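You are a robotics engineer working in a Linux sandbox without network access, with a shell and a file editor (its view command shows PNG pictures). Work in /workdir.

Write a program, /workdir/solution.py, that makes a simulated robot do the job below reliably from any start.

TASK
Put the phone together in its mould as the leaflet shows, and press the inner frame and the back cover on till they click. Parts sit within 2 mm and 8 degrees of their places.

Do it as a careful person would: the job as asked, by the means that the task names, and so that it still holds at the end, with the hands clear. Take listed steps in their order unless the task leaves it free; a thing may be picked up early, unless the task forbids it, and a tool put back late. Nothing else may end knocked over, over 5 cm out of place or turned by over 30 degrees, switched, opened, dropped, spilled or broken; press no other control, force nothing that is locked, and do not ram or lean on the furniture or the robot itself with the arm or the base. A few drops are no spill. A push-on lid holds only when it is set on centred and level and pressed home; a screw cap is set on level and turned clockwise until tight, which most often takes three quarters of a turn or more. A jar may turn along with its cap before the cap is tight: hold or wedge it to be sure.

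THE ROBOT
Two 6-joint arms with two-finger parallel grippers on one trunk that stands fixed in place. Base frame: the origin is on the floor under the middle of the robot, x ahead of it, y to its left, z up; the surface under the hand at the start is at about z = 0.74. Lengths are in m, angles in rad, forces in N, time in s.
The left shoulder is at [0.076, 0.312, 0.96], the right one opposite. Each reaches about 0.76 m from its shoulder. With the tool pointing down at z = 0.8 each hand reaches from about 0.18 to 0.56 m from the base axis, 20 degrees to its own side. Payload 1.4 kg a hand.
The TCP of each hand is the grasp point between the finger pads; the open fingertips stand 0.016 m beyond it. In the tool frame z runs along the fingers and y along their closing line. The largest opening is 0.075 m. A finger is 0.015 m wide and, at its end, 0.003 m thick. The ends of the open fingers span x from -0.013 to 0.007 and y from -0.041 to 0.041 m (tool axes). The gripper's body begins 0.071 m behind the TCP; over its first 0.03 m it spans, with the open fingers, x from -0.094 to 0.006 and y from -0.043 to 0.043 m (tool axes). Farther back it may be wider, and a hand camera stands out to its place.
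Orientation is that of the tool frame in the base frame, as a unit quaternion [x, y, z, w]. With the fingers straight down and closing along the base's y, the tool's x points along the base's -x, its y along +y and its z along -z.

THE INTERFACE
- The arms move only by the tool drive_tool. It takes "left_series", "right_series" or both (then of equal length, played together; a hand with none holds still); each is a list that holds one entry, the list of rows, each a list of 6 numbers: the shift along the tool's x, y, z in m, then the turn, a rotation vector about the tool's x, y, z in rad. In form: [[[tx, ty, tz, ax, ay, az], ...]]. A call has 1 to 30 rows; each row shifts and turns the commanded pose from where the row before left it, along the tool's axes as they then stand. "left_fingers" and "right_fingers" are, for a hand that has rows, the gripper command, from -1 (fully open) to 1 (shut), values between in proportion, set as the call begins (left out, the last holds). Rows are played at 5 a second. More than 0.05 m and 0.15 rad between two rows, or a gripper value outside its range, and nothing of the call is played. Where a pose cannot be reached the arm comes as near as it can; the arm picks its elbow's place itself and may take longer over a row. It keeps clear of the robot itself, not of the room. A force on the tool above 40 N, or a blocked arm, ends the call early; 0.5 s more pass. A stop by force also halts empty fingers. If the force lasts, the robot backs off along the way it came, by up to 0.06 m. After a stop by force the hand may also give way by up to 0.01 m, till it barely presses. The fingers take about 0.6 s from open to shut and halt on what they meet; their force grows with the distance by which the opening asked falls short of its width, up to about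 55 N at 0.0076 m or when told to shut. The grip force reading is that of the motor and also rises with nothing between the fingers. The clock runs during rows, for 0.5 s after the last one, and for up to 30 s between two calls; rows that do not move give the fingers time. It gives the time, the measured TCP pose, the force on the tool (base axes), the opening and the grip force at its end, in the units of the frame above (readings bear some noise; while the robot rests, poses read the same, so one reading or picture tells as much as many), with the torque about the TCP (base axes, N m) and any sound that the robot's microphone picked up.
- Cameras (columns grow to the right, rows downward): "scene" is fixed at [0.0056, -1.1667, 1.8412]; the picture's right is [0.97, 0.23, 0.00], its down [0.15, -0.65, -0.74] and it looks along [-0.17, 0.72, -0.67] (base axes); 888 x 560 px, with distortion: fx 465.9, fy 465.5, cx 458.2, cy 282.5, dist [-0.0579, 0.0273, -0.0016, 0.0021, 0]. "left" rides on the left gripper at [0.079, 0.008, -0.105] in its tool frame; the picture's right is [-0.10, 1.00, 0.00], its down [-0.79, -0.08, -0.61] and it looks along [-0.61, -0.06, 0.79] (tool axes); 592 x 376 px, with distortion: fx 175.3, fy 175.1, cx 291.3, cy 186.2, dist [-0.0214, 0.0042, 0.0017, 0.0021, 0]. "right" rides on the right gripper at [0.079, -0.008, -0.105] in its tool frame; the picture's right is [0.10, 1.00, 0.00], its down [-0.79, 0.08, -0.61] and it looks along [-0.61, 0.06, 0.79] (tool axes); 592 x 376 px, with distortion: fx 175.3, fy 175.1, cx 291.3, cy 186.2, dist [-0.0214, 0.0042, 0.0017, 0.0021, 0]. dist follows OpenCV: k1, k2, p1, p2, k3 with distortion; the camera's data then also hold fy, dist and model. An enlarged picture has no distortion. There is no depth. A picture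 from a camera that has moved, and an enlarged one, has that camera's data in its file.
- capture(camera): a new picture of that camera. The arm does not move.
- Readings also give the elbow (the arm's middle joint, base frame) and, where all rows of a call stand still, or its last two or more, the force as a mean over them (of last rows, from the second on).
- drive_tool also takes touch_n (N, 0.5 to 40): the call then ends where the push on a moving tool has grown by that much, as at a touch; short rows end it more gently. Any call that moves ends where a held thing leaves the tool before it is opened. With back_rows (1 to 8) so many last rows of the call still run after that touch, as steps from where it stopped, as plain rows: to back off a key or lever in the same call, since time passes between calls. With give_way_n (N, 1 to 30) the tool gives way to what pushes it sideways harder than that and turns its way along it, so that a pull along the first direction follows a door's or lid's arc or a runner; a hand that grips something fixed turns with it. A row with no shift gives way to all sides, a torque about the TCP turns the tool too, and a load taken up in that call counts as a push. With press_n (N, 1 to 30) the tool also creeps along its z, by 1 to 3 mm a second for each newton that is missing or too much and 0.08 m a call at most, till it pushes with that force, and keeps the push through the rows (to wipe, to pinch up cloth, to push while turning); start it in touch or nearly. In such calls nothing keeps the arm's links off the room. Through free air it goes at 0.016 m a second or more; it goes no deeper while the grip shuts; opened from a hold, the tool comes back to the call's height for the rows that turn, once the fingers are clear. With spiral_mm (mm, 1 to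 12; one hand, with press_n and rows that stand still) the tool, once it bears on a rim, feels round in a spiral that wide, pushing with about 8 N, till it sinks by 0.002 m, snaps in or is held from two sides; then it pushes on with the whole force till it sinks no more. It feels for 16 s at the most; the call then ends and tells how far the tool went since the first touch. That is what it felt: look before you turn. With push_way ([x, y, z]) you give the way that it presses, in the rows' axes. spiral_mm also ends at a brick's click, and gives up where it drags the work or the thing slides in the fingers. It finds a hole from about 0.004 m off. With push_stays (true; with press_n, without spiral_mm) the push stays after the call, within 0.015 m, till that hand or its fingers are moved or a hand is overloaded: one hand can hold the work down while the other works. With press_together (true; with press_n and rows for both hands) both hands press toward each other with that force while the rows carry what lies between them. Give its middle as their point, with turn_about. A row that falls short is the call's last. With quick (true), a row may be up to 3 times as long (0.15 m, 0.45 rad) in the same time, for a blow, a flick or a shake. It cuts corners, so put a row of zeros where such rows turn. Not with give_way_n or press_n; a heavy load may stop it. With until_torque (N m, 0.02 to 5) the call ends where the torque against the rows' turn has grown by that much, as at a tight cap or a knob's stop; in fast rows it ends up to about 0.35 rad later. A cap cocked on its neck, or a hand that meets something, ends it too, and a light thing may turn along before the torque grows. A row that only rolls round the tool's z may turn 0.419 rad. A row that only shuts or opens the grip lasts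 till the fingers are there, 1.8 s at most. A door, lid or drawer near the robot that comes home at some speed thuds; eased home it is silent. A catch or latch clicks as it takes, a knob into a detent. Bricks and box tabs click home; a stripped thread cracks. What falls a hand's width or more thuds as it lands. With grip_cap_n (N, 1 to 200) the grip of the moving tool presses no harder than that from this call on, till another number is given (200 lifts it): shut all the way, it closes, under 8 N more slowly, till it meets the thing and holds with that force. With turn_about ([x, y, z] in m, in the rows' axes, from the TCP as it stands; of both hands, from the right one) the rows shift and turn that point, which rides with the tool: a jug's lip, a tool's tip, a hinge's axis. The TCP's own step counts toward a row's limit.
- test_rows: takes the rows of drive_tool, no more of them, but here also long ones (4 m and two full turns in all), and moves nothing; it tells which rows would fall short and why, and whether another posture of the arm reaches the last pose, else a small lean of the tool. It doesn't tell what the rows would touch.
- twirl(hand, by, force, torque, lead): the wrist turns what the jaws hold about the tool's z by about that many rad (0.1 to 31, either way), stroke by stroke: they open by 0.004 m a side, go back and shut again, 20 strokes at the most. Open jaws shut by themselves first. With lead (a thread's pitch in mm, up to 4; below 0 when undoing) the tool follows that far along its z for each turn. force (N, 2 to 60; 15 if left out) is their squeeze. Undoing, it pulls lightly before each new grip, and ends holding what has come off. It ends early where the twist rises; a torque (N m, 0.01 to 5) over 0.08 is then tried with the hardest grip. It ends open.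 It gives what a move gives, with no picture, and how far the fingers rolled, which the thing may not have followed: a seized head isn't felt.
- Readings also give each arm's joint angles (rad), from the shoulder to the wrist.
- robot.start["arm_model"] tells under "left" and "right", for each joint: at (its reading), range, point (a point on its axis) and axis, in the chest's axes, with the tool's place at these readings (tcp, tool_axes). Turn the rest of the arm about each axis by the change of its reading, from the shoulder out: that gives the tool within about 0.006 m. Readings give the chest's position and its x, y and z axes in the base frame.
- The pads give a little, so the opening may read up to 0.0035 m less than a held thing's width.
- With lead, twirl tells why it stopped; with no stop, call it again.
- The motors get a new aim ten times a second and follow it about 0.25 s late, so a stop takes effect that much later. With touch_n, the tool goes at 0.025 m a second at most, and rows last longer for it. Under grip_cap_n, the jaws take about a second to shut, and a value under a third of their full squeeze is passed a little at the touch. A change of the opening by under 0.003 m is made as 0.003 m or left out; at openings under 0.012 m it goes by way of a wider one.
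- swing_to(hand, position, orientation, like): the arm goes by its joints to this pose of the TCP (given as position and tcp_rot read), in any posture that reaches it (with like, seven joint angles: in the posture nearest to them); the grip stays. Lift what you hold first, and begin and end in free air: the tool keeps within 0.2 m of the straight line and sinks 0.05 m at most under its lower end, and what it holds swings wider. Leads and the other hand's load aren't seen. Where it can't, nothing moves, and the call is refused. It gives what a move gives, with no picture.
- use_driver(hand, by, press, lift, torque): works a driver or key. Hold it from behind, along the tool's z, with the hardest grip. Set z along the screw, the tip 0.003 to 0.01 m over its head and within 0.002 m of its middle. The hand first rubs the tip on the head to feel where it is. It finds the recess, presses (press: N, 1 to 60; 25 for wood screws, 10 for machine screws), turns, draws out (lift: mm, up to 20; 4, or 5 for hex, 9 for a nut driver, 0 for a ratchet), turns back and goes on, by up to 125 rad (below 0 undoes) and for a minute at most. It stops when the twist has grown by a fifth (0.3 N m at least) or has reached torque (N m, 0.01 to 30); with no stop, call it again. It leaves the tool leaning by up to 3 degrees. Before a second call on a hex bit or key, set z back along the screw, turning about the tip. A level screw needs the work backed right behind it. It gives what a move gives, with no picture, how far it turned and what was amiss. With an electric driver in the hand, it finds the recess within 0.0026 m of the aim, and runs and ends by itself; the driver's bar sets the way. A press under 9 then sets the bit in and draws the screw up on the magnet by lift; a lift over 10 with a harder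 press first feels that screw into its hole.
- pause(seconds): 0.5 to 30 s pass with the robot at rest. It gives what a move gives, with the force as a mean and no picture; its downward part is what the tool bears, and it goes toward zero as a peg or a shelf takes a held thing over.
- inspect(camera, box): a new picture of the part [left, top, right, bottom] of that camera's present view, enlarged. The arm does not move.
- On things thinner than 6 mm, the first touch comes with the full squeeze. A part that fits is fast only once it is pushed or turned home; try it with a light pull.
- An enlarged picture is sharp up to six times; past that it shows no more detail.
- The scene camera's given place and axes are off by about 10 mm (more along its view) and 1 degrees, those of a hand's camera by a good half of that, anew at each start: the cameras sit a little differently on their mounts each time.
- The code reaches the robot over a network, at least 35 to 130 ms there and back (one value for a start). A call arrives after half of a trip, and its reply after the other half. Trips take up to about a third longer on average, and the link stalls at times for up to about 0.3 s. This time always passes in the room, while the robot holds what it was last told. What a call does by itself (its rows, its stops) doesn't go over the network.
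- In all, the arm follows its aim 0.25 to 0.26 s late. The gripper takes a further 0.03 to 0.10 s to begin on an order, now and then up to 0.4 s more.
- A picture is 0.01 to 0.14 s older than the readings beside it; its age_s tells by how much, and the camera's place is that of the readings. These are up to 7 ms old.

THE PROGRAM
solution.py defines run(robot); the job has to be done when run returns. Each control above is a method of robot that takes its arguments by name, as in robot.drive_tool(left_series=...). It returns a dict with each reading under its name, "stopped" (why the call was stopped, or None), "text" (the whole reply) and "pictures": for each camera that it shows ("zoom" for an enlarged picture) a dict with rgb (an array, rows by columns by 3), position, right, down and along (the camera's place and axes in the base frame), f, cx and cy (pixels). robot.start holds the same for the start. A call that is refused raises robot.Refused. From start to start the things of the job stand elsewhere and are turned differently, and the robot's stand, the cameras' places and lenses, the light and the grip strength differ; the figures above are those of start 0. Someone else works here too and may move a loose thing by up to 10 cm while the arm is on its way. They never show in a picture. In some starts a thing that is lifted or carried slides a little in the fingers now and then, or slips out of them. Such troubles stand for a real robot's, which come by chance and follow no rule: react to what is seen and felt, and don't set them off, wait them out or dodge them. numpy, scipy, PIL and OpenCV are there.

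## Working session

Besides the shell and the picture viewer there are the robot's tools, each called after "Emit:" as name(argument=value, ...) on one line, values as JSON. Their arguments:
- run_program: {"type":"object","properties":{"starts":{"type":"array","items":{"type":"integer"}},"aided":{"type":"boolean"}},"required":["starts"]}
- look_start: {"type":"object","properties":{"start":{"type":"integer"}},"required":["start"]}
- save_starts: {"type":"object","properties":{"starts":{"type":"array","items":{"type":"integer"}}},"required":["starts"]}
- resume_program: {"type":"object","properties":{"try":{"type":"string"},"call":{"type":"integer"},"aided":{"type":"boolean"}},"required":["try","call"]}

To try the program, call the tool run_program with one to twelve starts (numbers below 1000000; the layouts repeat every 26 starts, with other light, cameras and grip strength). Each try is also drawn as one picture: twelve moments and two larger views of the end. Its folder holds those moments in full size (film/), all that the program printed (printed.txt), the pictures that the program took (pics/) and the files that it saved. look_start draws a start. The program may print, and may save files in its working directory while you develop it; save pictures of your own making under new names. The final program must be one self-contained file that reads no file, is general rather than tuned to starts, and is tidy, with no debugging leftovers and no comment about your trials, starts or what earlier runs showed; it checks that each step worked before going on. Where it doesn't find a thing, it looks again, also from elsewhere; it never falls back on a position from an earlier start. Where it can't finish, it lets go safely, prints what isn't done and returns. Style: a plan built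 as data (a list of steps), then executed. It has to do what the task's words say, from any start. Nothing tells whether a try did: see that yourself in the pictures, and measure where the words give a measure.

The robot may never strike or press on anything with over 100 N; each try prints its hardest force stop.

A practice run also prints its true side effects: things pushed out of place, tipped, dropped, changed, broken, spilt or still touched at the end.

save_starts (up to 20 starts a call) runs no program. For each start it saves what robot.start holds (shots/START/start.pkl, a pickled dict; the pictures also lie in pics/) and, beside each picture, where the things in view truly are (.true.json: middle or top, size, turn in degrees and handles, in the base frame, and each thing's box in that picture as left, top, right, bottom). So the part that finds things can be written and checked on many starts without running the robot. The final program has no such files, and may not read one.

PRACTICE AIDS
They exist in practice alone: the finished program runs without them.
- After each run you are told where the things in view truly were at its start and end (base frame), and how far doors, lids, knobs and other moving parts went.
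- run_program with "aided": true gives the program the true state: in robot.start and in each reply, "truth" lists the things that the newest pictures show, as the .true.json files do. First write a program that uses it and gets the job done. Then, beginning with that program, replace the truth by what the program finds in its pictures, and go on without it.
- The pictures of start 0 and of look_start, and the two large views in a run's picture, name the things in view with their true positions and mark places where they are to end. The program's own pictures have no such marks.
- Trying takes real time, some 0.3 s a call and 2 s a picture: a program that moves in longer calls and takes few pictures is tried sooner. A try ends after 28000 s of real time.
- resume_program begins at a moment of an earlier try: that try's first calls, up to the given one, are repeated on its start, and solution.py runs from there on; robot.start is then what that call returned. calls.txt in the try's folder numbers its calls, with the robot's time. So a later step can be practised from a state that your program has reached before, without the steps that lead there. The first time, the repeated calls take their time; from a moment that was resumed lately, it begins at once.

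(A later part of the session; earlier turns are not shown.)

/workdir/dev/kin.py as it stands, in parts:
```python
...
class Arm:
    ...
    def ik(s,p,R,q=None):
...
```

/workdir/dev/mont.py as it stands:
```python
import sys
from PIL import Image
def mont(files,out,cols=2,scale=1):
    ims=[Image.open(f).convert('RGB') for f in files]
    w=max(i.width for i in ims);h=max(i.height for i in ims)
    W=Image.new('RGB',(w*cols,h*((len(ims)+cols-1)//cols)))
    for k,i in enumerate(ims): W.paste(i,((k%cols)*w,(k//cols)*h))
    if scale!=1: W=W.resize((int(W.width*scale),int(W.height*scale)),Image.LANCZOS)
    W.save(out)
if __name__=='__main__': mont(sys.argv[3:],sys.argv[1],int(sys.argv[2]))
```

View /tmp/a.png

```text
The path /tmp/a.png does not exist. Please provide a valid path.
```

```bash
cd /workdir; P=runs/006_start4/pics; python3 dev/mont.py /tmp/a.png 3 $P/00[6-9]_zoom.png $P/01[0-4]_zoom.png;  python3 dev/mont.py /tmp/b.png 3 $P/01[7-9]_zoom.png $P/02[0-7]_zoom.png $P/016_right.png; python3 dev/mont.py /tmp/c.png 3 $P/03[0-8]_zoom.png $P/04[2-9]_zoom.png $P/05*_zoom.png
```

```text
(no output)
```

View /tmp/a.png

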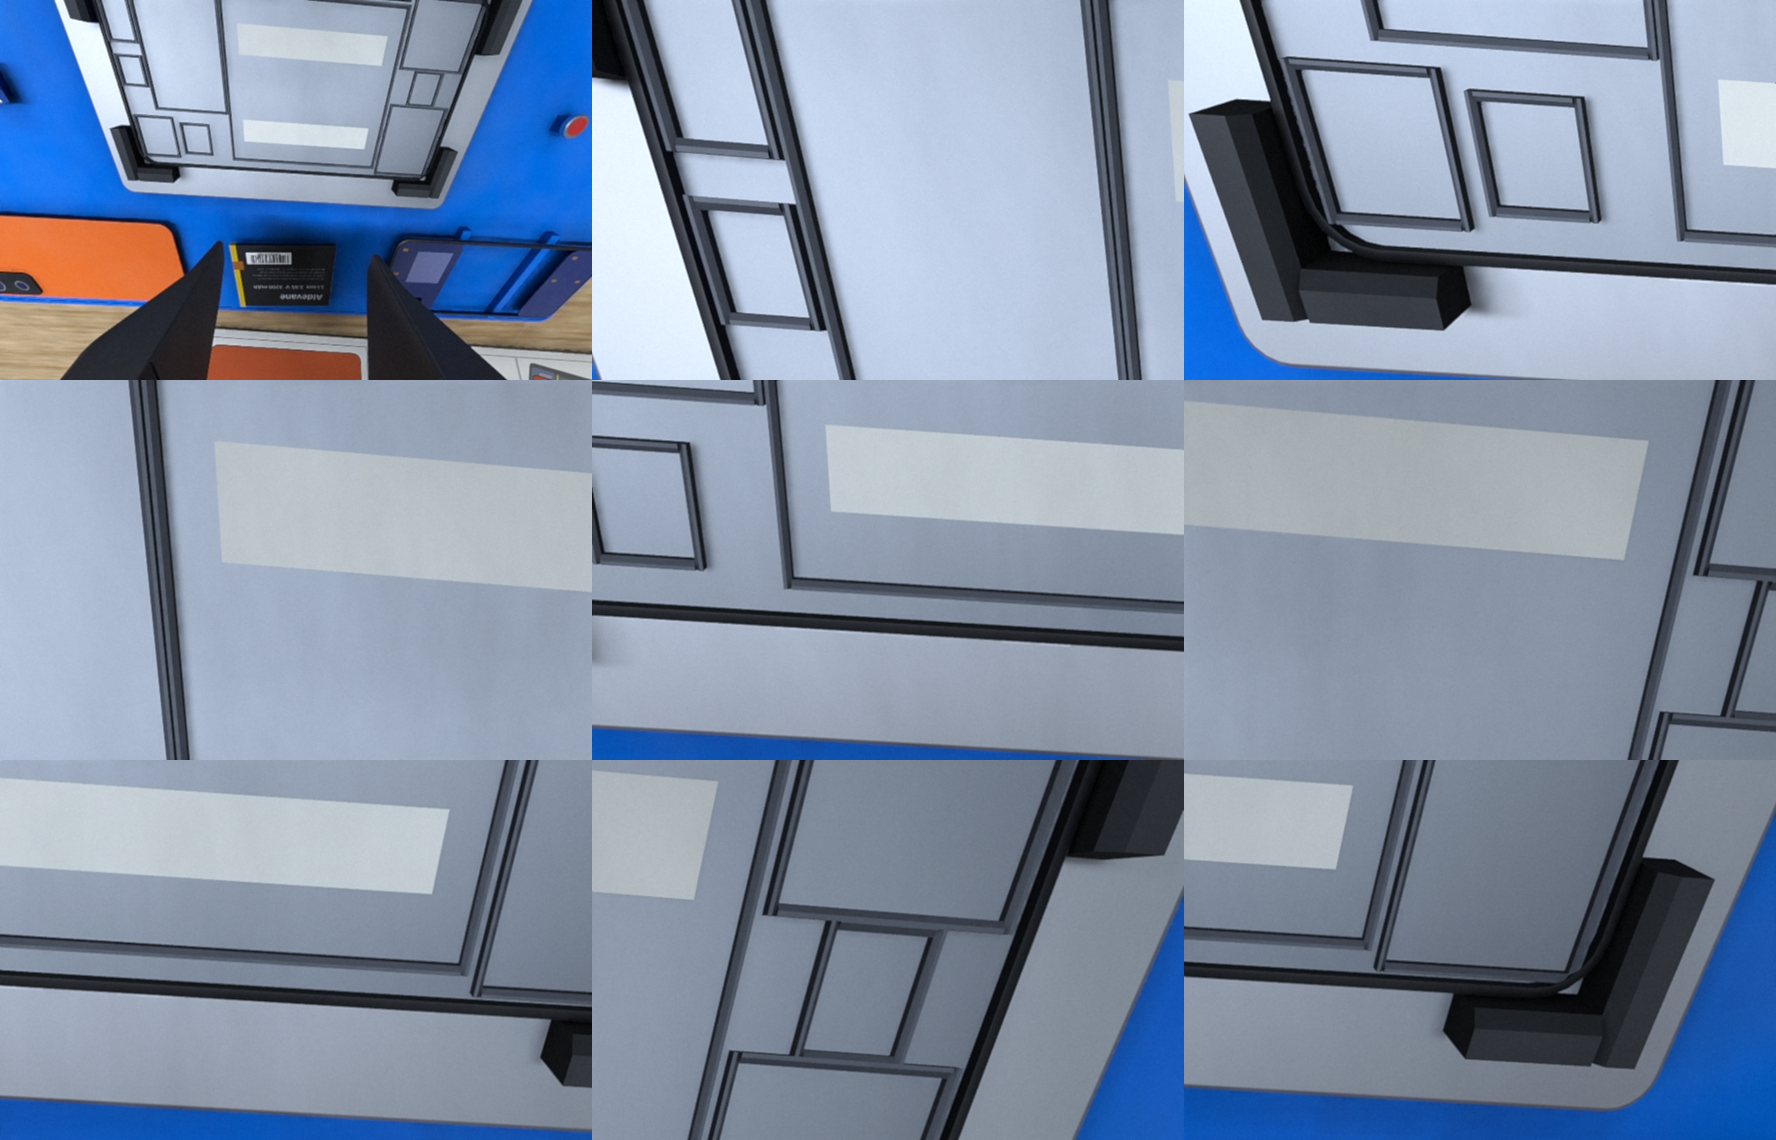

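View /tmp/b.png

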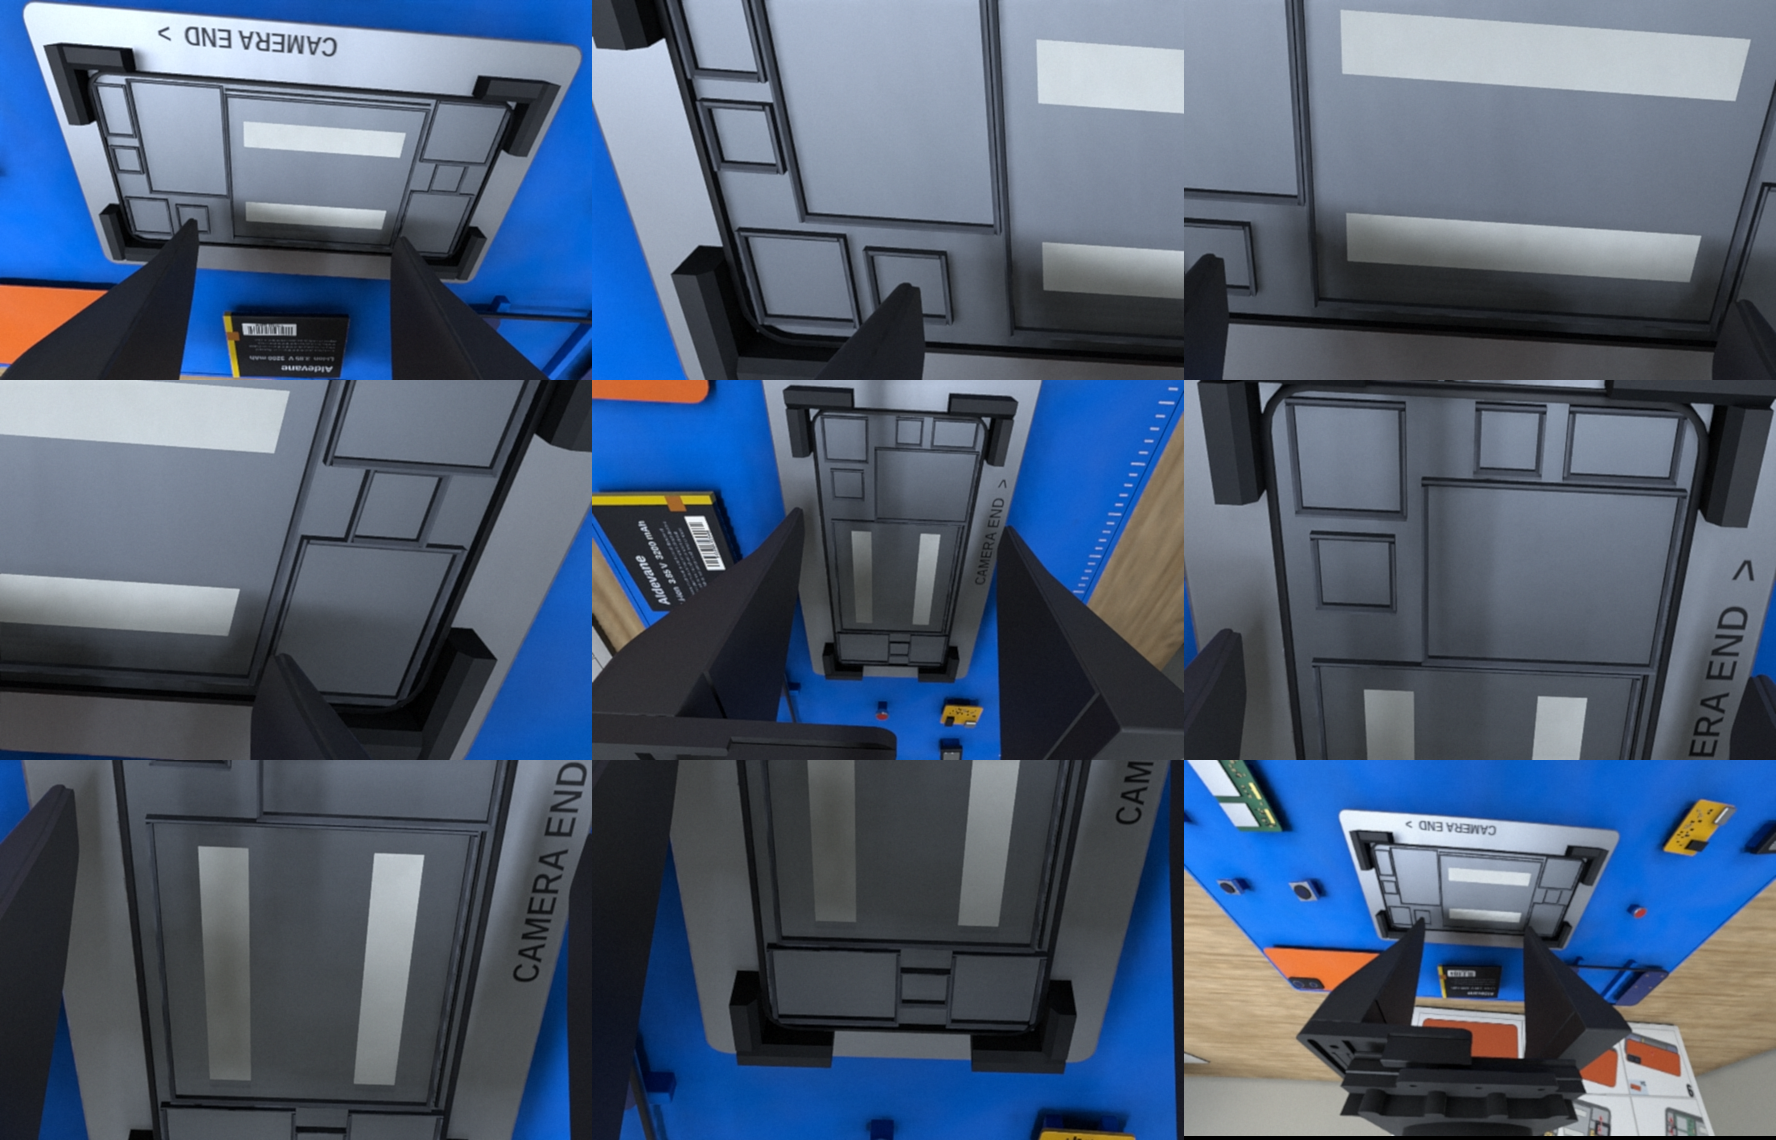

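View /tmp/c.png

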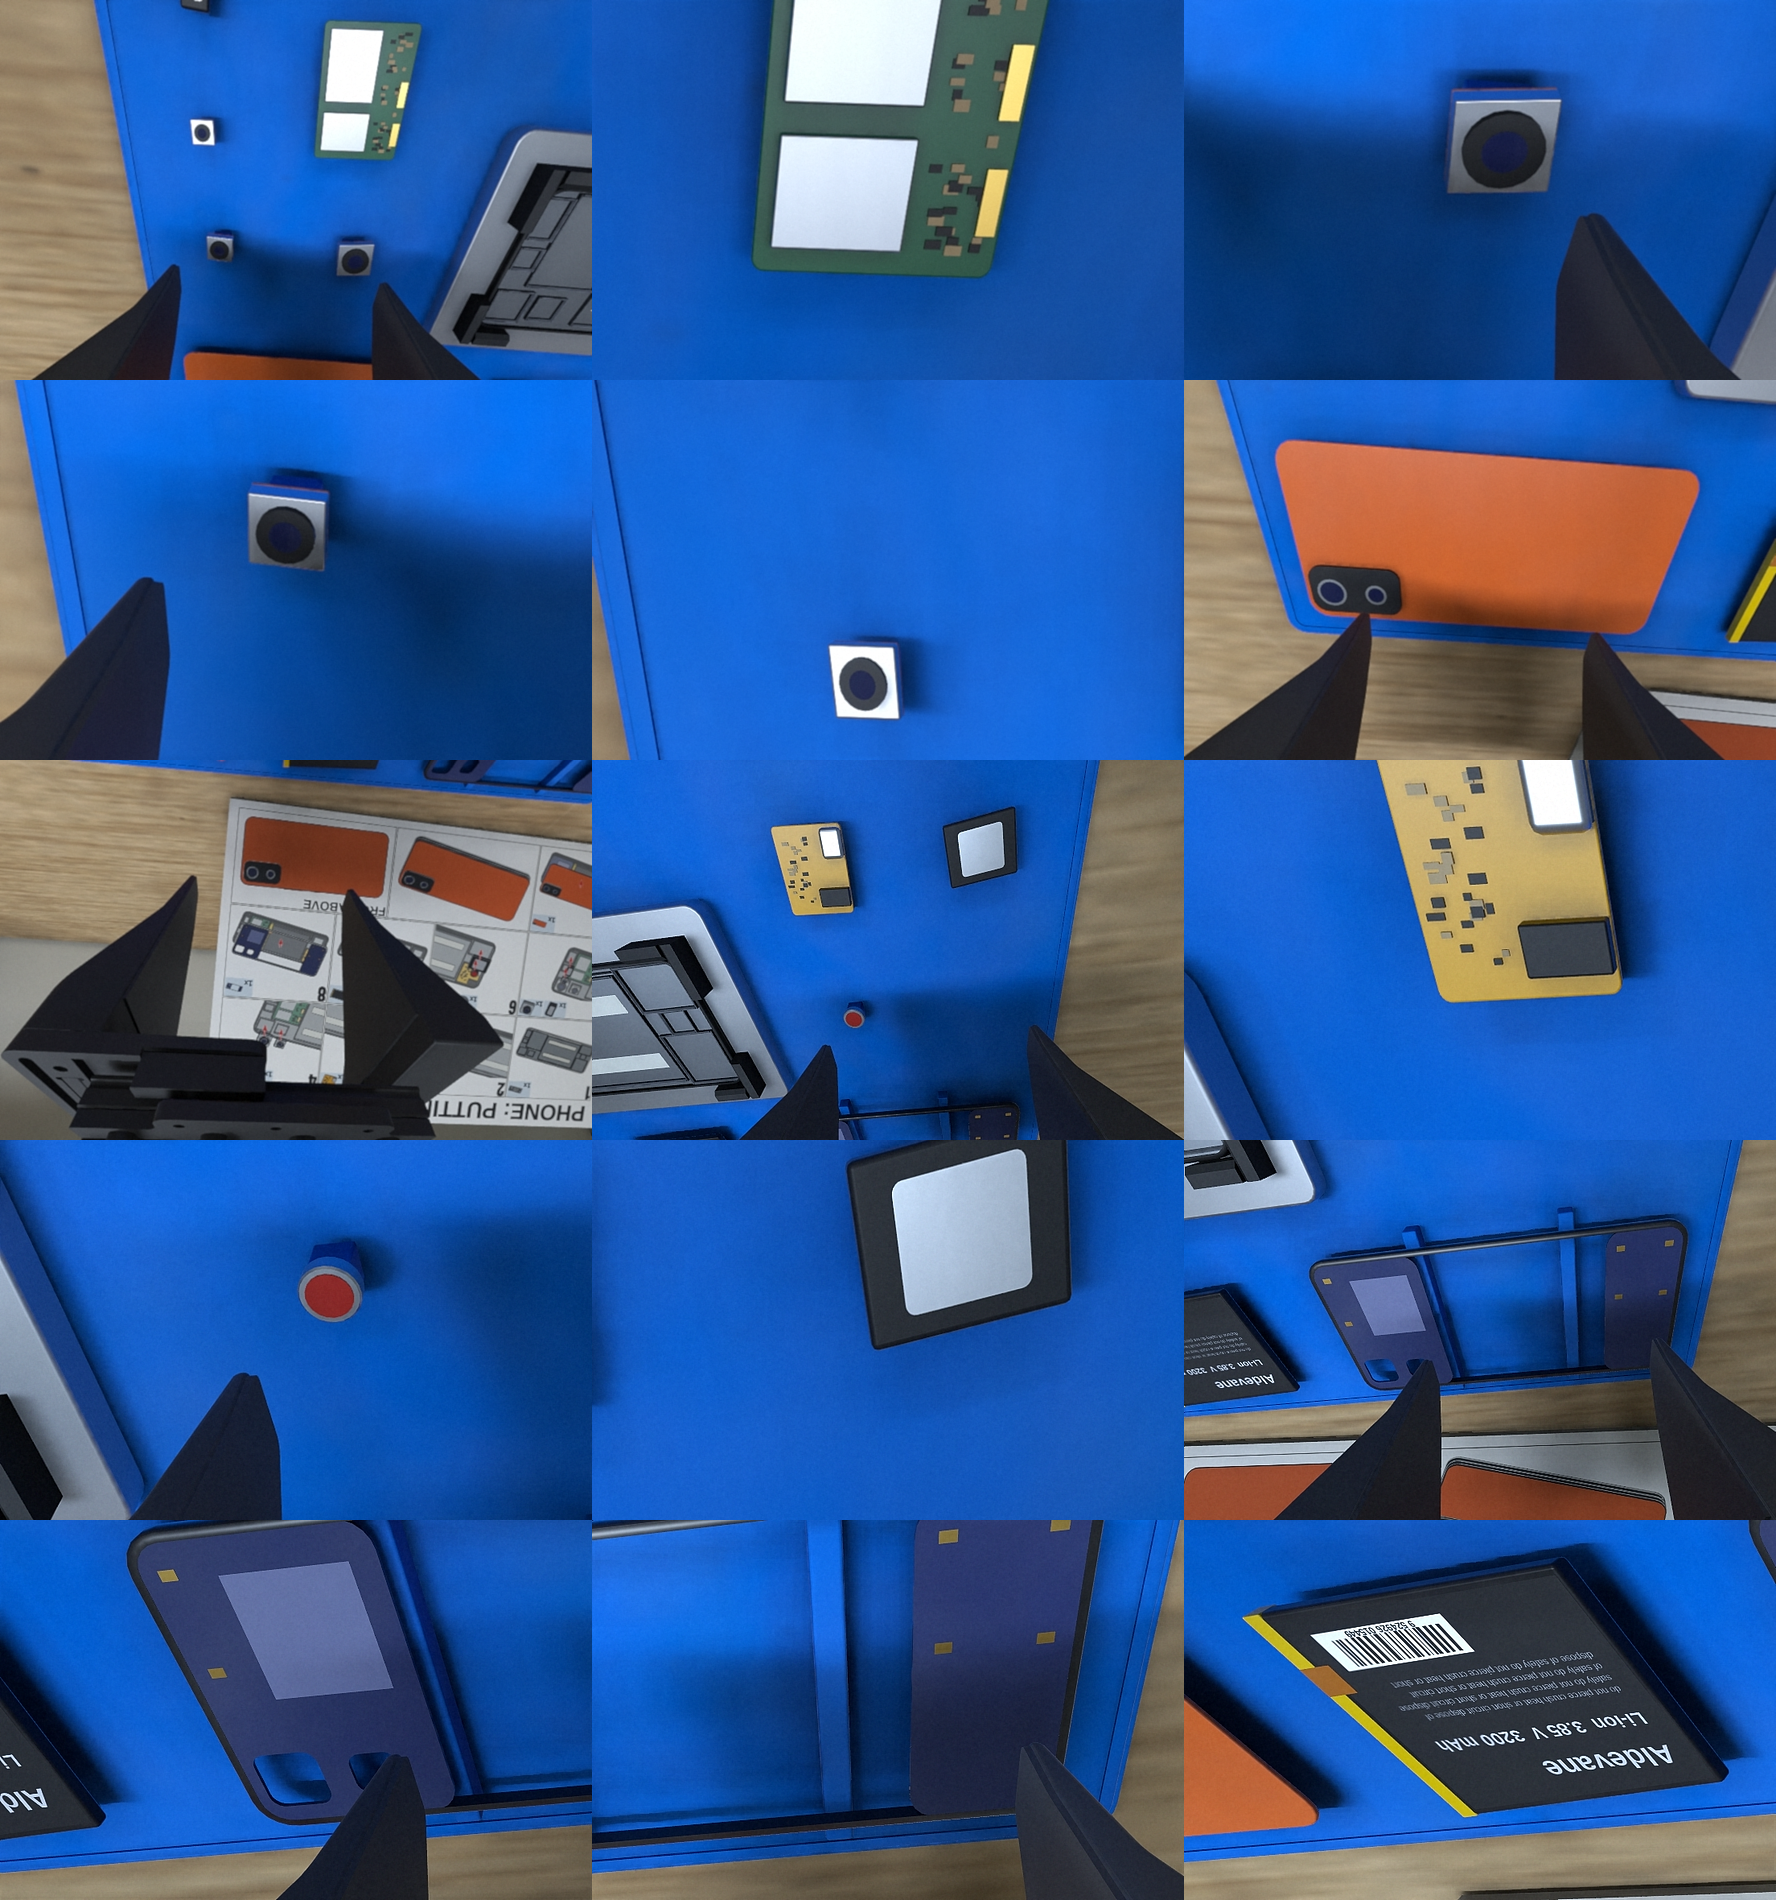

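```bash
cd /workdir; cat > /tmp/k.py <<'E'
import sys;sys.path.insert(0,'dev')
from kin import *
d=pickle.load(open('shots/4/start.pkl','rb'))
np.set_printoptions(precision=3,suppress=True,linewidth=200)
D=Rot.from_quat([0,1,0,0])
a=Arm(d['arm_model']['left']);b=Arm(d['arm_model']['right'])
# left looks at right tips
for yaw in (-45,-60,-75):
  for tilt in (60,75,90):
    R=(Rot.from_rotvec([0,0,np.radians(yaw)])*D*Rot.from_rotvec([0,-np.radians(tilt),0])).as_matrix()
    tip=np.array([0.40,-0.02,0.87])
    p=tip-R@np.array([0.05,0,0.05])
    q,e,m=a.ik(p,R);print(yaw,tilt,p,R[:,2],q,e,m.min())
    print('   cam',p+R@[0.079,0,-0.105])
E
python3 /tmp/k.py
```

```text
-45 60 [ 0.387 -0.007  0.938] [ 0.612 -0.612 -0.5  ] [ 0.742  0.093  2.243 -0.241  1.533 -0.022] 6.499939724613471e-08 0.8112665469032971
   cam [0.295 0.085 0.922]
-45 75 [0.375 0.005 0.931] [ 0.683 -0.683 -0.259] [ 0.735  0.084  2.564 -0.814  1.522 -0.013] 1.5514927795137814e-06 0.4907552703283624
   cam [0.289 0.091 0.882]
-45 90 [0.365 0.015 0.92 ] [ 0.707 -0.707 -0.   ] [ 0.729  0.355  2.765 -1.549  1.514  0.   ] 1.5002569952360897e-06 -0.013512565597213921
   cam [0.29  0.09  0.841]
-60 60 [ 0.391 -0.004  0.938] [ 0.433 -0.75  -0.5  ] [ 0.634  0.123  2.198 -0.188  1.216 -0.216] 8.74328761472401e-08 0.8564163153164523
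   cam [0.326 0.109 0.922]
-60 75 [0.382 0.011 0.931] [ 0.483 -0.837 -0.259] [ 0.574  0.121  2.508 -0.766  1.115 -0.132] 1.96339157179205e-06 0.5461974996282359
   cam [0.321 0.116 0.882]
-60 90 [0.375 0.023 0.92 ] [ 0.5   -0.866 -0.   ] [ 0.52   0.383  2.698 -1.511  1.043  0.   ] 1.6024056622688582e-07 0.025183764395610986
   cam [0.323 0.114 0.841]
-75 60 [ 0.395 -0.002  0.938] [ 0.224 -0.837 -0.5  ] [ 0.546  0.199  2.077 -0.031  0.929 -0.446] 8.451434709044213e-08 0.8941368847569883
   cam [0.362 0.124 0.922]
-75 75 [0.391 0.014 0.931] [ 0.25  -0.933 -0.259] [ 0.451  0.205  2.366 -0.611  0.752 -0.291] 2.054147532144804e-07 0.6879215536295558
   cam [0.359 0.132 0.882]
-75 90 [0.387 0.028 0.92 ] [ 0.259 -0.966 -0.   ] [ 0.373  0.453  2.54  -1.422  0.635  0.   ] 8.197643680844856e-08 0.11348296257020118
   cam [0.36  0.13  0.841]
```

```bash
cd /workdir; cat > dev/exhead.py <<'E'
import numpy as np, pickle
from scipy.spatial.transform import Rotation as Rot
np.set_printoptions(precision=3,suppress=True,linewidth=200)
def pose(r,h): return np.array(r[h+'_position']),Rot.from_quat(r[h+'_tcp_rot'])
def rows_to(p0,R0,p1,R1,step=0.03,astep=0.12):
    rv=(R0.inv()*R1).as_rotvec()
    n=int(max(1,np.ceil(np.linalg.norm(p1-p0)/step),np.ceil(np.linalg.norm(rv)/astep)))
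    rows=[];R=R0
    for i in range(n):
        rows.append(list(map(float,np.r_[R.inv().apply((p1-p0)/n),rv/n])));R=R*Rot.from_rotvec(rv/n)
    return rows
DOWN=Rot.from_quat([0,1,0,0])
Z=lambda a,t=0:Rot.from_rotvec([0,0,np.radians(a)])*DOWN*Rot.from_rotvec([0,-np.radians(t),0])
class X:
    def __init__(s,robot):
        s.robot=robot;s.r=robot.start;s.cmd={h:pose(s.r,h) for h in ('left','right')};s.log=[];s.mv=[]
    def go(s,h,p,R=None,still=1,quiet=False,**k):
        return s.path(h,[(p,R)],still,quiet,**k)
    def path(s,h,pts,still=1,quiet=False,**k):
        rows=[]
        for p,R in pts:
            p0,R0=s.cmd[h]; R=R0 if R is None else R
            rows+=rows_to(p0,R0,np.array(p),R); s.cmd[h]=(np.array(p),R)
        r=s.robot.drive_tool(**{h+'_series':[rows+[[0]*6]*still]},**k)
        s.r=r; s.mv.append((h,np.array(p),R.as_quat(),{a:b for a,b in r.items() if a not in('text','pictures','truth')}))
        if not quiet: print('GO',np.array(p),(1000*(np.array(r[h+'_position'])-p)).round(1),np.degrees((R.inv()*pose(r,h)[1]).as_rotvec()).round(1),r[h+'_force'],r[h+'_joint angles'],r['stopped'],[k for k in r if 'reach' in k])
        return r
    def cap(s,h):
        r=s.robot.capture(camera=h); s.pic=r['pictures'][h]; return r
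    def zoom(s,h,P,z=6,tag=''):
        c=s.pic;d=np.array(P)-c['position']
        u=c['cx']+c['f']*d@c['right']/(d@c['along']);v=c['cy']+c['f']*d@c['down']/(d@c['along'])
        H,W=c['rgb'].shape[:2]
        w,hh=W/2/z,H/2/z
        u=np.clip(u,w,W-w);v=np.clip(v,hh,H-hh)
        r=s.robot.inspect(camera=h,box=[int(u-w),int(v-hh),int(u+w),int(v+hh)])
        s.log.append((tag,P,r))
    def save(s): pickle.dump((s.log,s.mv),open('ex.pkl','wb'))
E
cat dev/exhead.py - > solution.py <<'E'
def run(robot):
    x=X(robot)
    x.go('left',[0.33,0.22,0.966])
    T=np.array([0.38,-0.06,0.87])
    x.go('right',T,Z(0),right_fingers=0.8,still=4)
    x.go('left',[0.36,0.05,0.92],Z(-75,70))
    tip=pose(x.r,'right')[0]+[0,0,-0.005]
    x.cap('left');x.zoom('left',tip,3,'F');x.zoom('left',tip,6,'F')
    x.go('right',T,Z(0),right_fingers=0.0,still=4);x.zoom('left',tip,6,'F')
    x.go('right',T,Z(80),right_fingers=0.6,still=4);x.zoom('left',tip,6,'F')
    x.go('right',T,Z(45),right_fingers=0.6,still=4);x.zoom('left',tip,6,'F')
    x.go('right',T,Z(100),right_fingers=0.6,still=4);x.zoom('left',tip,6,'F')
    x.go('left',[0.33,0.22,0.966],Z(-40,35))
    x.go('left',[0.30,0.32,0.966],Z(0,0))
    P=np.array([0.41,-0.09,0.80])
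    x.go('right',P,Z(0))
    print('steps z')
    for ax in (2,0,1):
        print('axis',ax)
        for d in [2,4,6,8,10,12,10,8,6,4,2,0,-2,-4,-6,-4,-2,0]:
            x.go('right',P+np.eye(3)[ax]*d/1000)
    print(robot.pause(seconds=3)['text'])
    x.save()
E
```

```text
(no output)
```

Emit:
run_program(starts=[4])

```text
start 4: the program ran to its end; ended at 88 s after 72 calls; force stops 0; side effects: none; picture: runs/007_start4/film.png
truly, at the start (base frame, m): green logic board middle [0.338, -0.215, 0.752], turned -87.0 degrees; yellow charging board middle [0.338, 0.075, 0.752], turned -94.0 degrees; large rear camera middle [0.398, -0.205, 0.753], turned -84.0 degrees; small rear camera middle [0.398, -0.265, 0.753], turned -92.0 degrees; tiny selfie camera middle [0.353, -0.27, 0.752], turned -87.0 degrees; earpiece middle [0.313, -0.27, 0.752], turned -94.0 degrees; loudspeaker middle [0.338, 0.135, 0.752], turned -84.0 degrees; vibration motor middle [0.398, 0.075, 0.752], turned -92.0 degrees; slim battery middle [0.501, -0.065, 0.752], turned -87.0 degrees; dark blue inner frame middle [0.498, 0.083, 0.752], turned -90.0 degrees; orange back cover middle [0.498, -0.213, 0.752], turned -90.0 degrees; stripped phone chassis middle [0.393, -0.065, 0.755], turned -90.0 degrees; aluminium phone mould middle [0.393, -0.065, 0.753], turned -90.0 degrees; blue parts mat middle [0.413, -0.065, 0.745], turned -90.0 degrees; phone leaflet middle [0.677, 0.061, 0.873], turned -93.0 degrees
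truly, at the end (base frame, m): green logic board middle [0.338, -0.215, 0.752], turned -87.0 degrees; yellow charging board middle [0.338, 0.075, 0.752], turned -94.0 degrees; large rear camera middle [0.398, -0.205, 0.753], turned -84.0 degrees; small rear camera middle [0.398, -0.265, 0.753], turned -92.0 degrees; tiny selfie camera middle [0.353, -0.27, 0.752], turned -87.0 degrees; earpiece middle [0.313, -0.27, 0.752], turned -94.0 degrees; vibration motor middle [0.398, 0.075, 0.752], turned -92.0 degrees; slim battery middle [0.501, -0.065, 0.752], turned -87.0 degrees; dark blue inner frame middle [0.498, 0.083, 0.752], turned -90.0 degrees; orange back cover middle [0.498, -0.213, 0.752], turned -90.0 degrees; stripped phone chassis middle [0.393, -0.065, 0.755], turned -90.0 degrees; aluminium phone mould middle [0.393, -0.065, 0.753], turned -90.0 degrees; blue parts mat middle [0.413, -0.065, 0.745], turned -90.0 degrees; phone leaflet middle [0.677, 0.061, 0.873], turned -93.0 degrees
0.93, 1.571, 0.504] None []
GO [ 0.41  -0.078  0.8  ] [ 1.4 -0.7  2.7] [-0.5 -0.7 -0.1] [-5.6, -3.0, -0.2] [0.51, 0.833, 0.0, 1.36, 0.934, 1.571, 0.508] None []
GO [ 0.41 -0.08  0.8 ] [1.7 0.6 2.6] [-0.5 -0.8  0. ] [-4.7, -2.1, 0.9] [0.508, 0.833, 0.0, 1.361, 0.934, 1.571, 0.508] None []
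GO [ 0.41  -0.082  0.8  ] [2.  2.2 2.6] [-0.5 -0.8  0. ] [-1.7, -1.4, 1.1] [0.508, 0.833, 0.0, 1.361, 0.932, 1.571, 0.508] None []
GO [ 0.41  -0.084  0.8  ] [2.2 3.2 2.6] [-0.3 -0.7  0.1] [2.2, 1.6, 0.9] [0.504, 0.833, 0.0, 1.363, 0.932, 1.571, 0.508] None []
GO [ 0.41  -0.086  0.8  ] [1.  4.2 1.5] [-0.3 -0.5  0.2] [1.9, 1.8, 0.9] [0.504, 0.833, 0.0, 1.368, 0.932, 1.571, 0.506] None []
GO [ 0.41  -0.088  0.8  ] [0.3 3.1 0.2] [-0.2 -0.2  0.2] [2.4, 1.9, 0.1] [0.499, 0.833, 0.0, 1.374, 0.932, 1.571, 0.504] None []
GO [ 0.41 -0.09  0.8 ] [-1.3  2.7 -1.1] [0.1 0.2 0.2] [3.6, 2.4, 0.8] [0.496, 0.831, 0.0, 1.382, 0.93, 1.571, 0.501] None []
GO [ 0.41  -0.092  0.8  ] [-2.3  2.6 -2.4] [0.2 0.5 0.3] [1.9, 2.3, -0.5] [0.492, 0.831, 0.0, 1.389, 0.93, 1.571, 0.497] None []
GO [ 0.41  -0.094  0.8  ] [-2.5  2.  -3.3] [0.3 0.6 0.3] [3.3, 2.4, 0.5] [0.487, 0.831, 0.0, 1.395, 0.927, 1.571, 0.494] None []
GO [ 0.41  -0.096  0.8  ] [-3.2  1.3 -4.5] [0.5 0.8 0.5] [3.9, 3.2, -1.0] [0.483, 0.831, 0.0, 1.401, 0.925, 1.571, 0.489] None []
GO [ 0.41  -0.094  0.8  ] [-3.4 -0.4 -4.5] [0.3 0.8 0.3] [1.8, 1.1, -0.6] [0.483, 0.831, 0.0, 1.401, 0.927, 1.571, 0.49] None []
GO [ 0.41  -0.092  0.8  ] [-3.7 -1.6 -4.6] [0.3 0.8 0.2] [-0.2, 0.0, -1.5] [0.485, 0.831, 0.0, 1.401, 0.927, 1.571, 0.49] None []
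GO [ 0.41 -0.09  0.8 ] [-4.4 -2.7 -4.7] [0.5 0.9 0.1] [-5.6, -2.0, -0.5] [0.489, 0.831, 0.0, 1.4, 0.927, 1.571, 0.49] None []
time_s: 88.2
left_position: [0.3005, 0.3191, 0.9663]
left_tcp_rot: [0.003, 1.0, -0.002, 0.006]
left_force: [-1.8, -0.3, -0.2]
left_mean force: [-1.31, -0.16, -0.52]
left_moment: [-0.05, -0.06, -0.04]
left_grip_width: 0.0749
left_gripper_force: 0.0
left_joint angles: [-0.068, 0.038, 0.0, 1.838, 1.253, 1.567, -0.073]
left_elbow: [0.09, 0.302, 1.2242]
right_position: [0.406, -0.0924, 0.7956]
right_tcp_rot: [0.001, 1.0, -0.004, -0.007]
right_force: [-1.3, -1.6, -1.1]
right_mean force: [-1.63, -1.23, -0.98]
right_moment: [-0.02, 0.03, 0.01]
right_grip_width: 0.0146
right_gripper_force: 0.0
right_joint angles: [0.489, 0.831, 0.0, 1.4, 0.927, 1.571, 0.49]
right_elbow: [0.25, -0.1989, 1.138]
chest position: [0.0002, 0.0, 0.9599]
chest axes: [[1.0, 0.0, 0.0], [0.0, 1.0, 0.0], [0.0, 0.0, 1.0]]
```

```bash
cd /workdir; cut -c1-170 runs/007_start4/printed.txt | head -52; python3 dev/mont.py /tmp/a.png 3 runs/007_start4/pics/*zoom.png
```

```text
GO [0.33  0.22  0.966] [-1.8  0.8 -2.1] [-0.8  0.6 -0.2] [2.2, -1.5, 0.6] [0.246, 0.202, 0.0, 1.669, 1.281, 1.564, 0.244] None []
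GO [ 0.38 -0.06  0.87] [-2.8 -1.6  3.5] [-0.3  0.3  0. ] [-5.1, -3.1, -0.2] [0.579, 0.679, 0.0, 1.339, 1.124, 1.562, 0.579] None []
GO [0.36 0.05 0.92] [2.5 1.8 3.8] [-0.8  0.4 -0.5] [-0.2, 2.6, 3.2] [0.401, 0.044, 0.0, 2.473, -0.414, 0.752, -0.403] None []
GO [ 0.38 -0.06  0.87] [-2.4 -1.9  3.8] [-0.6  0.2  0. ] [0.2, -0.6, -0.6] [0.578, 0.679, 0.0, 1.339, 1.124, 1.56, 0.578] None []
GO [ 0.38 -0.06  0.87] [-0.5 -1.7 -5.8] [-0.8  0.7  0.6] [5.2, 4.2, 0.4] [0.71, 0.702, 0.0, 1.34, 1.117, 1.569, -0.675] None []
GO [ 0.38 -0.06  0.87] [-0.4  1.3  2.7] [-0.  -0.5 -0.8] [-6.4, -2.9, -0.9] [0.661, 0.719, 0.0, 1.272, 1.143, 1.569, -0.138] None []
GO [ 0.38 -0.06  0.87] [-0.5 -2.2 -5.3] [-1.2  0.5  0.7] [5.1, 3.9, 0.1] [0.731, 0.66, 0.0, 1.408, 1.098, 1.569, -1.0] None []
GO [0.33  0.22  0.966] [-1.3 -2.  -5. ] [0.8 0.4 0.1] [0.2, -0.9, -2.6] [0.187, -0.304, 0.0, 2.217, 0.695, 1.274, -0.436] None []
GO [0.3   0.32  0.966] [-1.  -2.2 -0.4] [ 0.3 -0.6  0.6] [-3.3, -0.4, -1.5] [-0.065, 0.037, 0.0, 1.845, 1.251, 1.566, -0.075] None []
GO [ 0.41 -0.09  0.8 ] [-0.1  2.3  4.5] [-0.2 -0.3 -0.5] [-0.6, 1.0, 2.8] [0.496, 0.815, 0.0, 1.384, 0.932, 1.571, 0.485] None []
steps z
axis 2
GO [ 0.41  -0.09   0.802] [0.  1.9 2.8] [-0.3 -0.3 -0.5] [0.1, 0.1, 1.1] [0.494, 0.815, 0.0, 1.384, 0.934, 1.571, 0.485] None []
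GO [ 0.41  -0.09   0.804] [-0.1  1.9  0.8] [-0.2 -0.3 -0.5] [-1.9, -1.6, -0.4] [0.494, 0.815, 0.0, 1.384, 0.934, 1.571, 0.485] None []
GO [ 0.41  -0.09   0.806] [-0.4  1.8 -1. ] [-0.2 -0.3 -0.5] [-2.0, -1.1, 0.3] [0.494, 0.815, 0.0, 1.384, 0.935, 1.571, 0.485] None []
GO [ 0.41  -0.09   0.808] [-1.1  1.4 -2.9] [-0.1 -0.1 -0.5] [-1.9, -0.4, -0.4] [0.494, 0.815, 0.0, 1.384, 0.941, 1.571, 0.485] None []
GO [ 0.41 -0.09  0.81] [-1.9  0.7 -4.4] [ 0.   0.1 -0.5] [-2.4, -1.5, -1.7] [0.494, 0.815, 0.0, 1.384, 0.944, 1.571, 0.485] None []
GO [ 0.41  -0.09   0.812] [-2.7  0.3 -6.1] [ 0.1  0.3 -0.5] [-2.9, -0.4, -1.8] [0.494, 0.815, 0.0, 1.382, 0.949, 1.571, 0.485] None []
GO [ 0.41 -0.09  0.81] [-2.5  0.4 -4.2] [ 0.1  0.3 -0.5] [-1.9, -0.1, -2.0] [0.494, 0.815, 0.0, 1.382, 0.949, 1.571, 0.485] None []
GO [ 0.41  -0.09   0.808] [-2.3  0.5 -2.3] [ 0.1  0.2 -0.5] [-2.4, -1.2, -0.3] [0.494, 0.815, 0.0, 1.382, 0.948, 1.571, 0.485] None []
GO [ 0.41  -0.09   0.806] [-2.2  0.5 -0.4] [ 0.1  0.2 -0.5] [-1.5, -0.9, -0.1] [0.494, 0.815, 0.0, 1.382, 0.948, 1.571, 0.485] None []
GO [ 0.41  -0.09   0.804] [-2.4  0.7  1.5] [ 0.1  0.2 -0.3] [-2.0, -0.9, 0.2] [0.494, 0.815, 0.0, 1.382, 0.946, 1.571, 0.485] None []
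GO [ 0.41  -0.09   0.802] [-0.9  1.3  3.2] [-0.1 -0.2 -0.5] [0.5, -0.4, 1.1] [0.494, 0.815, 0.0, 1.384, 0.939, 1.571, 0.485] None []
GO [ 0.41 -0.09  0.8 ] [-0.2  1.6  4.9] [-0.2 -0.2 -0.5] [0.6, 0.6, 1.5] [0.494, 0.815, 0.0, 1.384, 0.935, 1.571, 0.487] None []
GO [ 0.41  -0.09   0.798] [0.8 2.2 6.6] [-0.3 -0.6 -0.5] [0.4, -0.2, 2.2] [0.494, 0.815, 0.0, 1.384, 0.93, 1.571, 0.487] None []
GO [ 0.41  -0.09   0.796] [1.2 2.4 7.2] [-0.3 -0.7 -0.3] [0.1, 0.9, 2.6] [0.494, 0.817, 0.0, 1.388, 0.923, 1.571, 0.487] None []
GO [ 0.41  -0.09   0.794] [1.6 2.2 7.7] [-0.3 -0.7 -0.3] [0.5, 0.4, 1.8] [0.494, 0.82, 0.0, 1.388, 0.92, 1.571, 0.487] None []
GO [ 0.41  -0.09   0.796] [1.4 2.3 5.7] [-0.3 -0.7 -0.3] [-0.3, -0.4, 1.5] [0.494, 0.82, 0.0, 1.388, 0.92, 1.571, 0.487] None []
GO [ 0.41  -0.09   0.798] [1.5 2.1 3.8] [-0.3 -0.7 -0.3] [-0.1, 1.2, 0.3] [0.492, 0.82, 0.0, 1.388, 0.92, 1.571, 0.487] None []
GO [ 0.41 -0.09  0.8 ] [1.3 2.2 1.8] [-0.3 -0.6 -0.3] [0.2, 1.4, 1.2] [0.494, 0.82, 0.0, 1.389, 0.92, 1.571, 0.487] None []
axis 0
GO [ 0.412 -0.09   0.8  ] [-0.6  1.7  1.9] [-0.3 -0.6 -0.3] [-5.8, -1.9, -0.3] [0.492, 0.82, 0.0, 1.388, 0.922, 1.571, 0.487] None []
GO [ 0.414 -0.09   0.8  ] [-0.5  2.1  3. ] [-0.5 -0.8 -0.2] [-6.9, -2.5, 1.1] [0.49, 0.822, 0.0, 1.377, 0.927, 1.571, 0.487] None []
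GO [ 0.416 -0.09   0.8  ] [-0.3  2.5  3.1] [-0.5 -0.8 -0.1] [-6.7, -2.3, 1.0] [0.489, 0.831, 0.0, 1.361, 0.934, 1.571, 0.485] None []
GO [ 0.418 -0.09   0.8  ] [-0.6  2.3  2.1] [-0.5 -0.8  0. ] [-5.0, -2.6, 0.3] [0.487, 0.838, 0.0, 1.353, 0.935, 1.571, 0.485] None []
GO [ 0.42 -0.09  0.8 ] [0.1 2.9 2.7] [-0.5 -0.8  0.1] [-5.9, -2.0, 0.9] [0.485, 0.846, 0.0, 1.335, 0.944, 1.571, 0.485] None []
GO [ 0.422 -0.09   0.8  ] [0.2 2.7 3.2] [-0.5 -0.8  0.2] [-6.0, -1.9, 0.1] [0.482, 0.852, 0.0, 1.323, 0.951, 1.571, 0.485] None []
GO [ 0.42 -0.09  0.8 ] [2.4 2.9 3.3] [-0.5 -0.9  0.2] [0.4, 1.2, 0.1] [0.482, 0.852, 0.0, 1.323, 0.949, 1.571, 0.485] None []
GO [ 0.418 -0.09   0.8  ] [2.3 2.2 2.1] [-0.2 -0.7  0.1] [1.9, 1.1, 0.8] [0.483, 0.852, 0.0, 1.33, 0.949, 1.571, 0.485] None []
GO [ 0.416 -0.09   0.8  ] [1.1 1.4 0. ] [-0.1 -0.1  0.1] [3.0, 1.1, 1.1] [0.485, 0.852, 0.0, 1.34, 0.948, 1.571, 0.485] None []
GO [ 0.414 -0.09   0.8  ] [ 0.3  0.1 -2. ] [0.1 0.3 0. ] [4.8, 1.9, 0.3] [0.485, 0.85, 0.0, 1.351, 0.946, 1.571, 0.485] None []
GO [ 0.412 -0.09   0.8  ] [-1.2 -1.1 -4.8] [0.5 0.7 0. ] [7.1, 2.6, -0.3] [0.487, 0.85, 0.0, 1.367, 0.941, 1.571, 0.485] None []
GO [ 0.41 -0.09  0.8 ] [-1.9 -2.1 -6.6] [0.5 1.  0. ] [6.4, 2.5, -1.3] [0.487, 0.848, 0.0, 1.379, 0.935, 1.571, 0.487] None []
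GO [ 0.408 -0.09   0.8  ] [-1.6 -2.9 -6.3] [ 0.5  1.  -0.1] [6.5, 3.1, -2.4] [0.487, 0.84, 0.0, 1.391, 0.93, 1.571, 0.487] None []
GO [ 0.406 -0.09   0.8  ] [-1.2 -2.6 -6.2] [0.5 1.  0. ] [5.1, 3.0, -1.0] [0.49, 0.836, 0.0, 1.4, 0.925, 1.571, 0.489] None []
GO [ 0.404 -0.09   0.8  ] [-1.7 -3.  -6.5] [ 0.6  1.1 -0.1] [6.5, 2.1, -2.3] [0.492, 0.827, 0.0, 1.417, 0.92, 1.571, 0.49] None []
GO [ 0.406 -0.09   0.8  ] [-3.7 -3.2 -6.5] [0.6 1.1 0. ] [2.4, 0.3, -1.0] [0.49, 0.827, 0.0, 1.415, 0.92, 1.571, 0.49] None []
GO [ 0.408 -0.09   0.8  ] [-4.6 -2.7 -5.7] [0.5 1.  0. ] [-6.9, -3.6, -1.2] [0.49, 0.829, 0.0, 1.41, 0.922, 1.571, 0.49] None []
GO [ 0.41 -0.09  0.8 ] [-2.9 -1.6 -3.8] [0.2 0.5 0. ] [-2.3, -1.8, -1.2] [0.489, 0.829, 0.0, 1.4, 0.922, 1.571, 0.49] None []
axis 1
GO [ 0.41  -0.088  0.8  ] [-0.7 -1.6 -2. ] [0. 0. 0.] [-3.7, -2.2, -0.4] [0.492, 0.829, 0.0, 1.391, 0.922, 1.571, 0.49] None []
GO [ 0.41  -0.086  0.8  ] [ 0.7 -2.1 -0.7] [-0.1 -0.2  0. ] [-4.1, -2.6, 0.0] [0.492, 0.829, 0.0, 1.384, 0.925, 1.571, 0.492] None []
```

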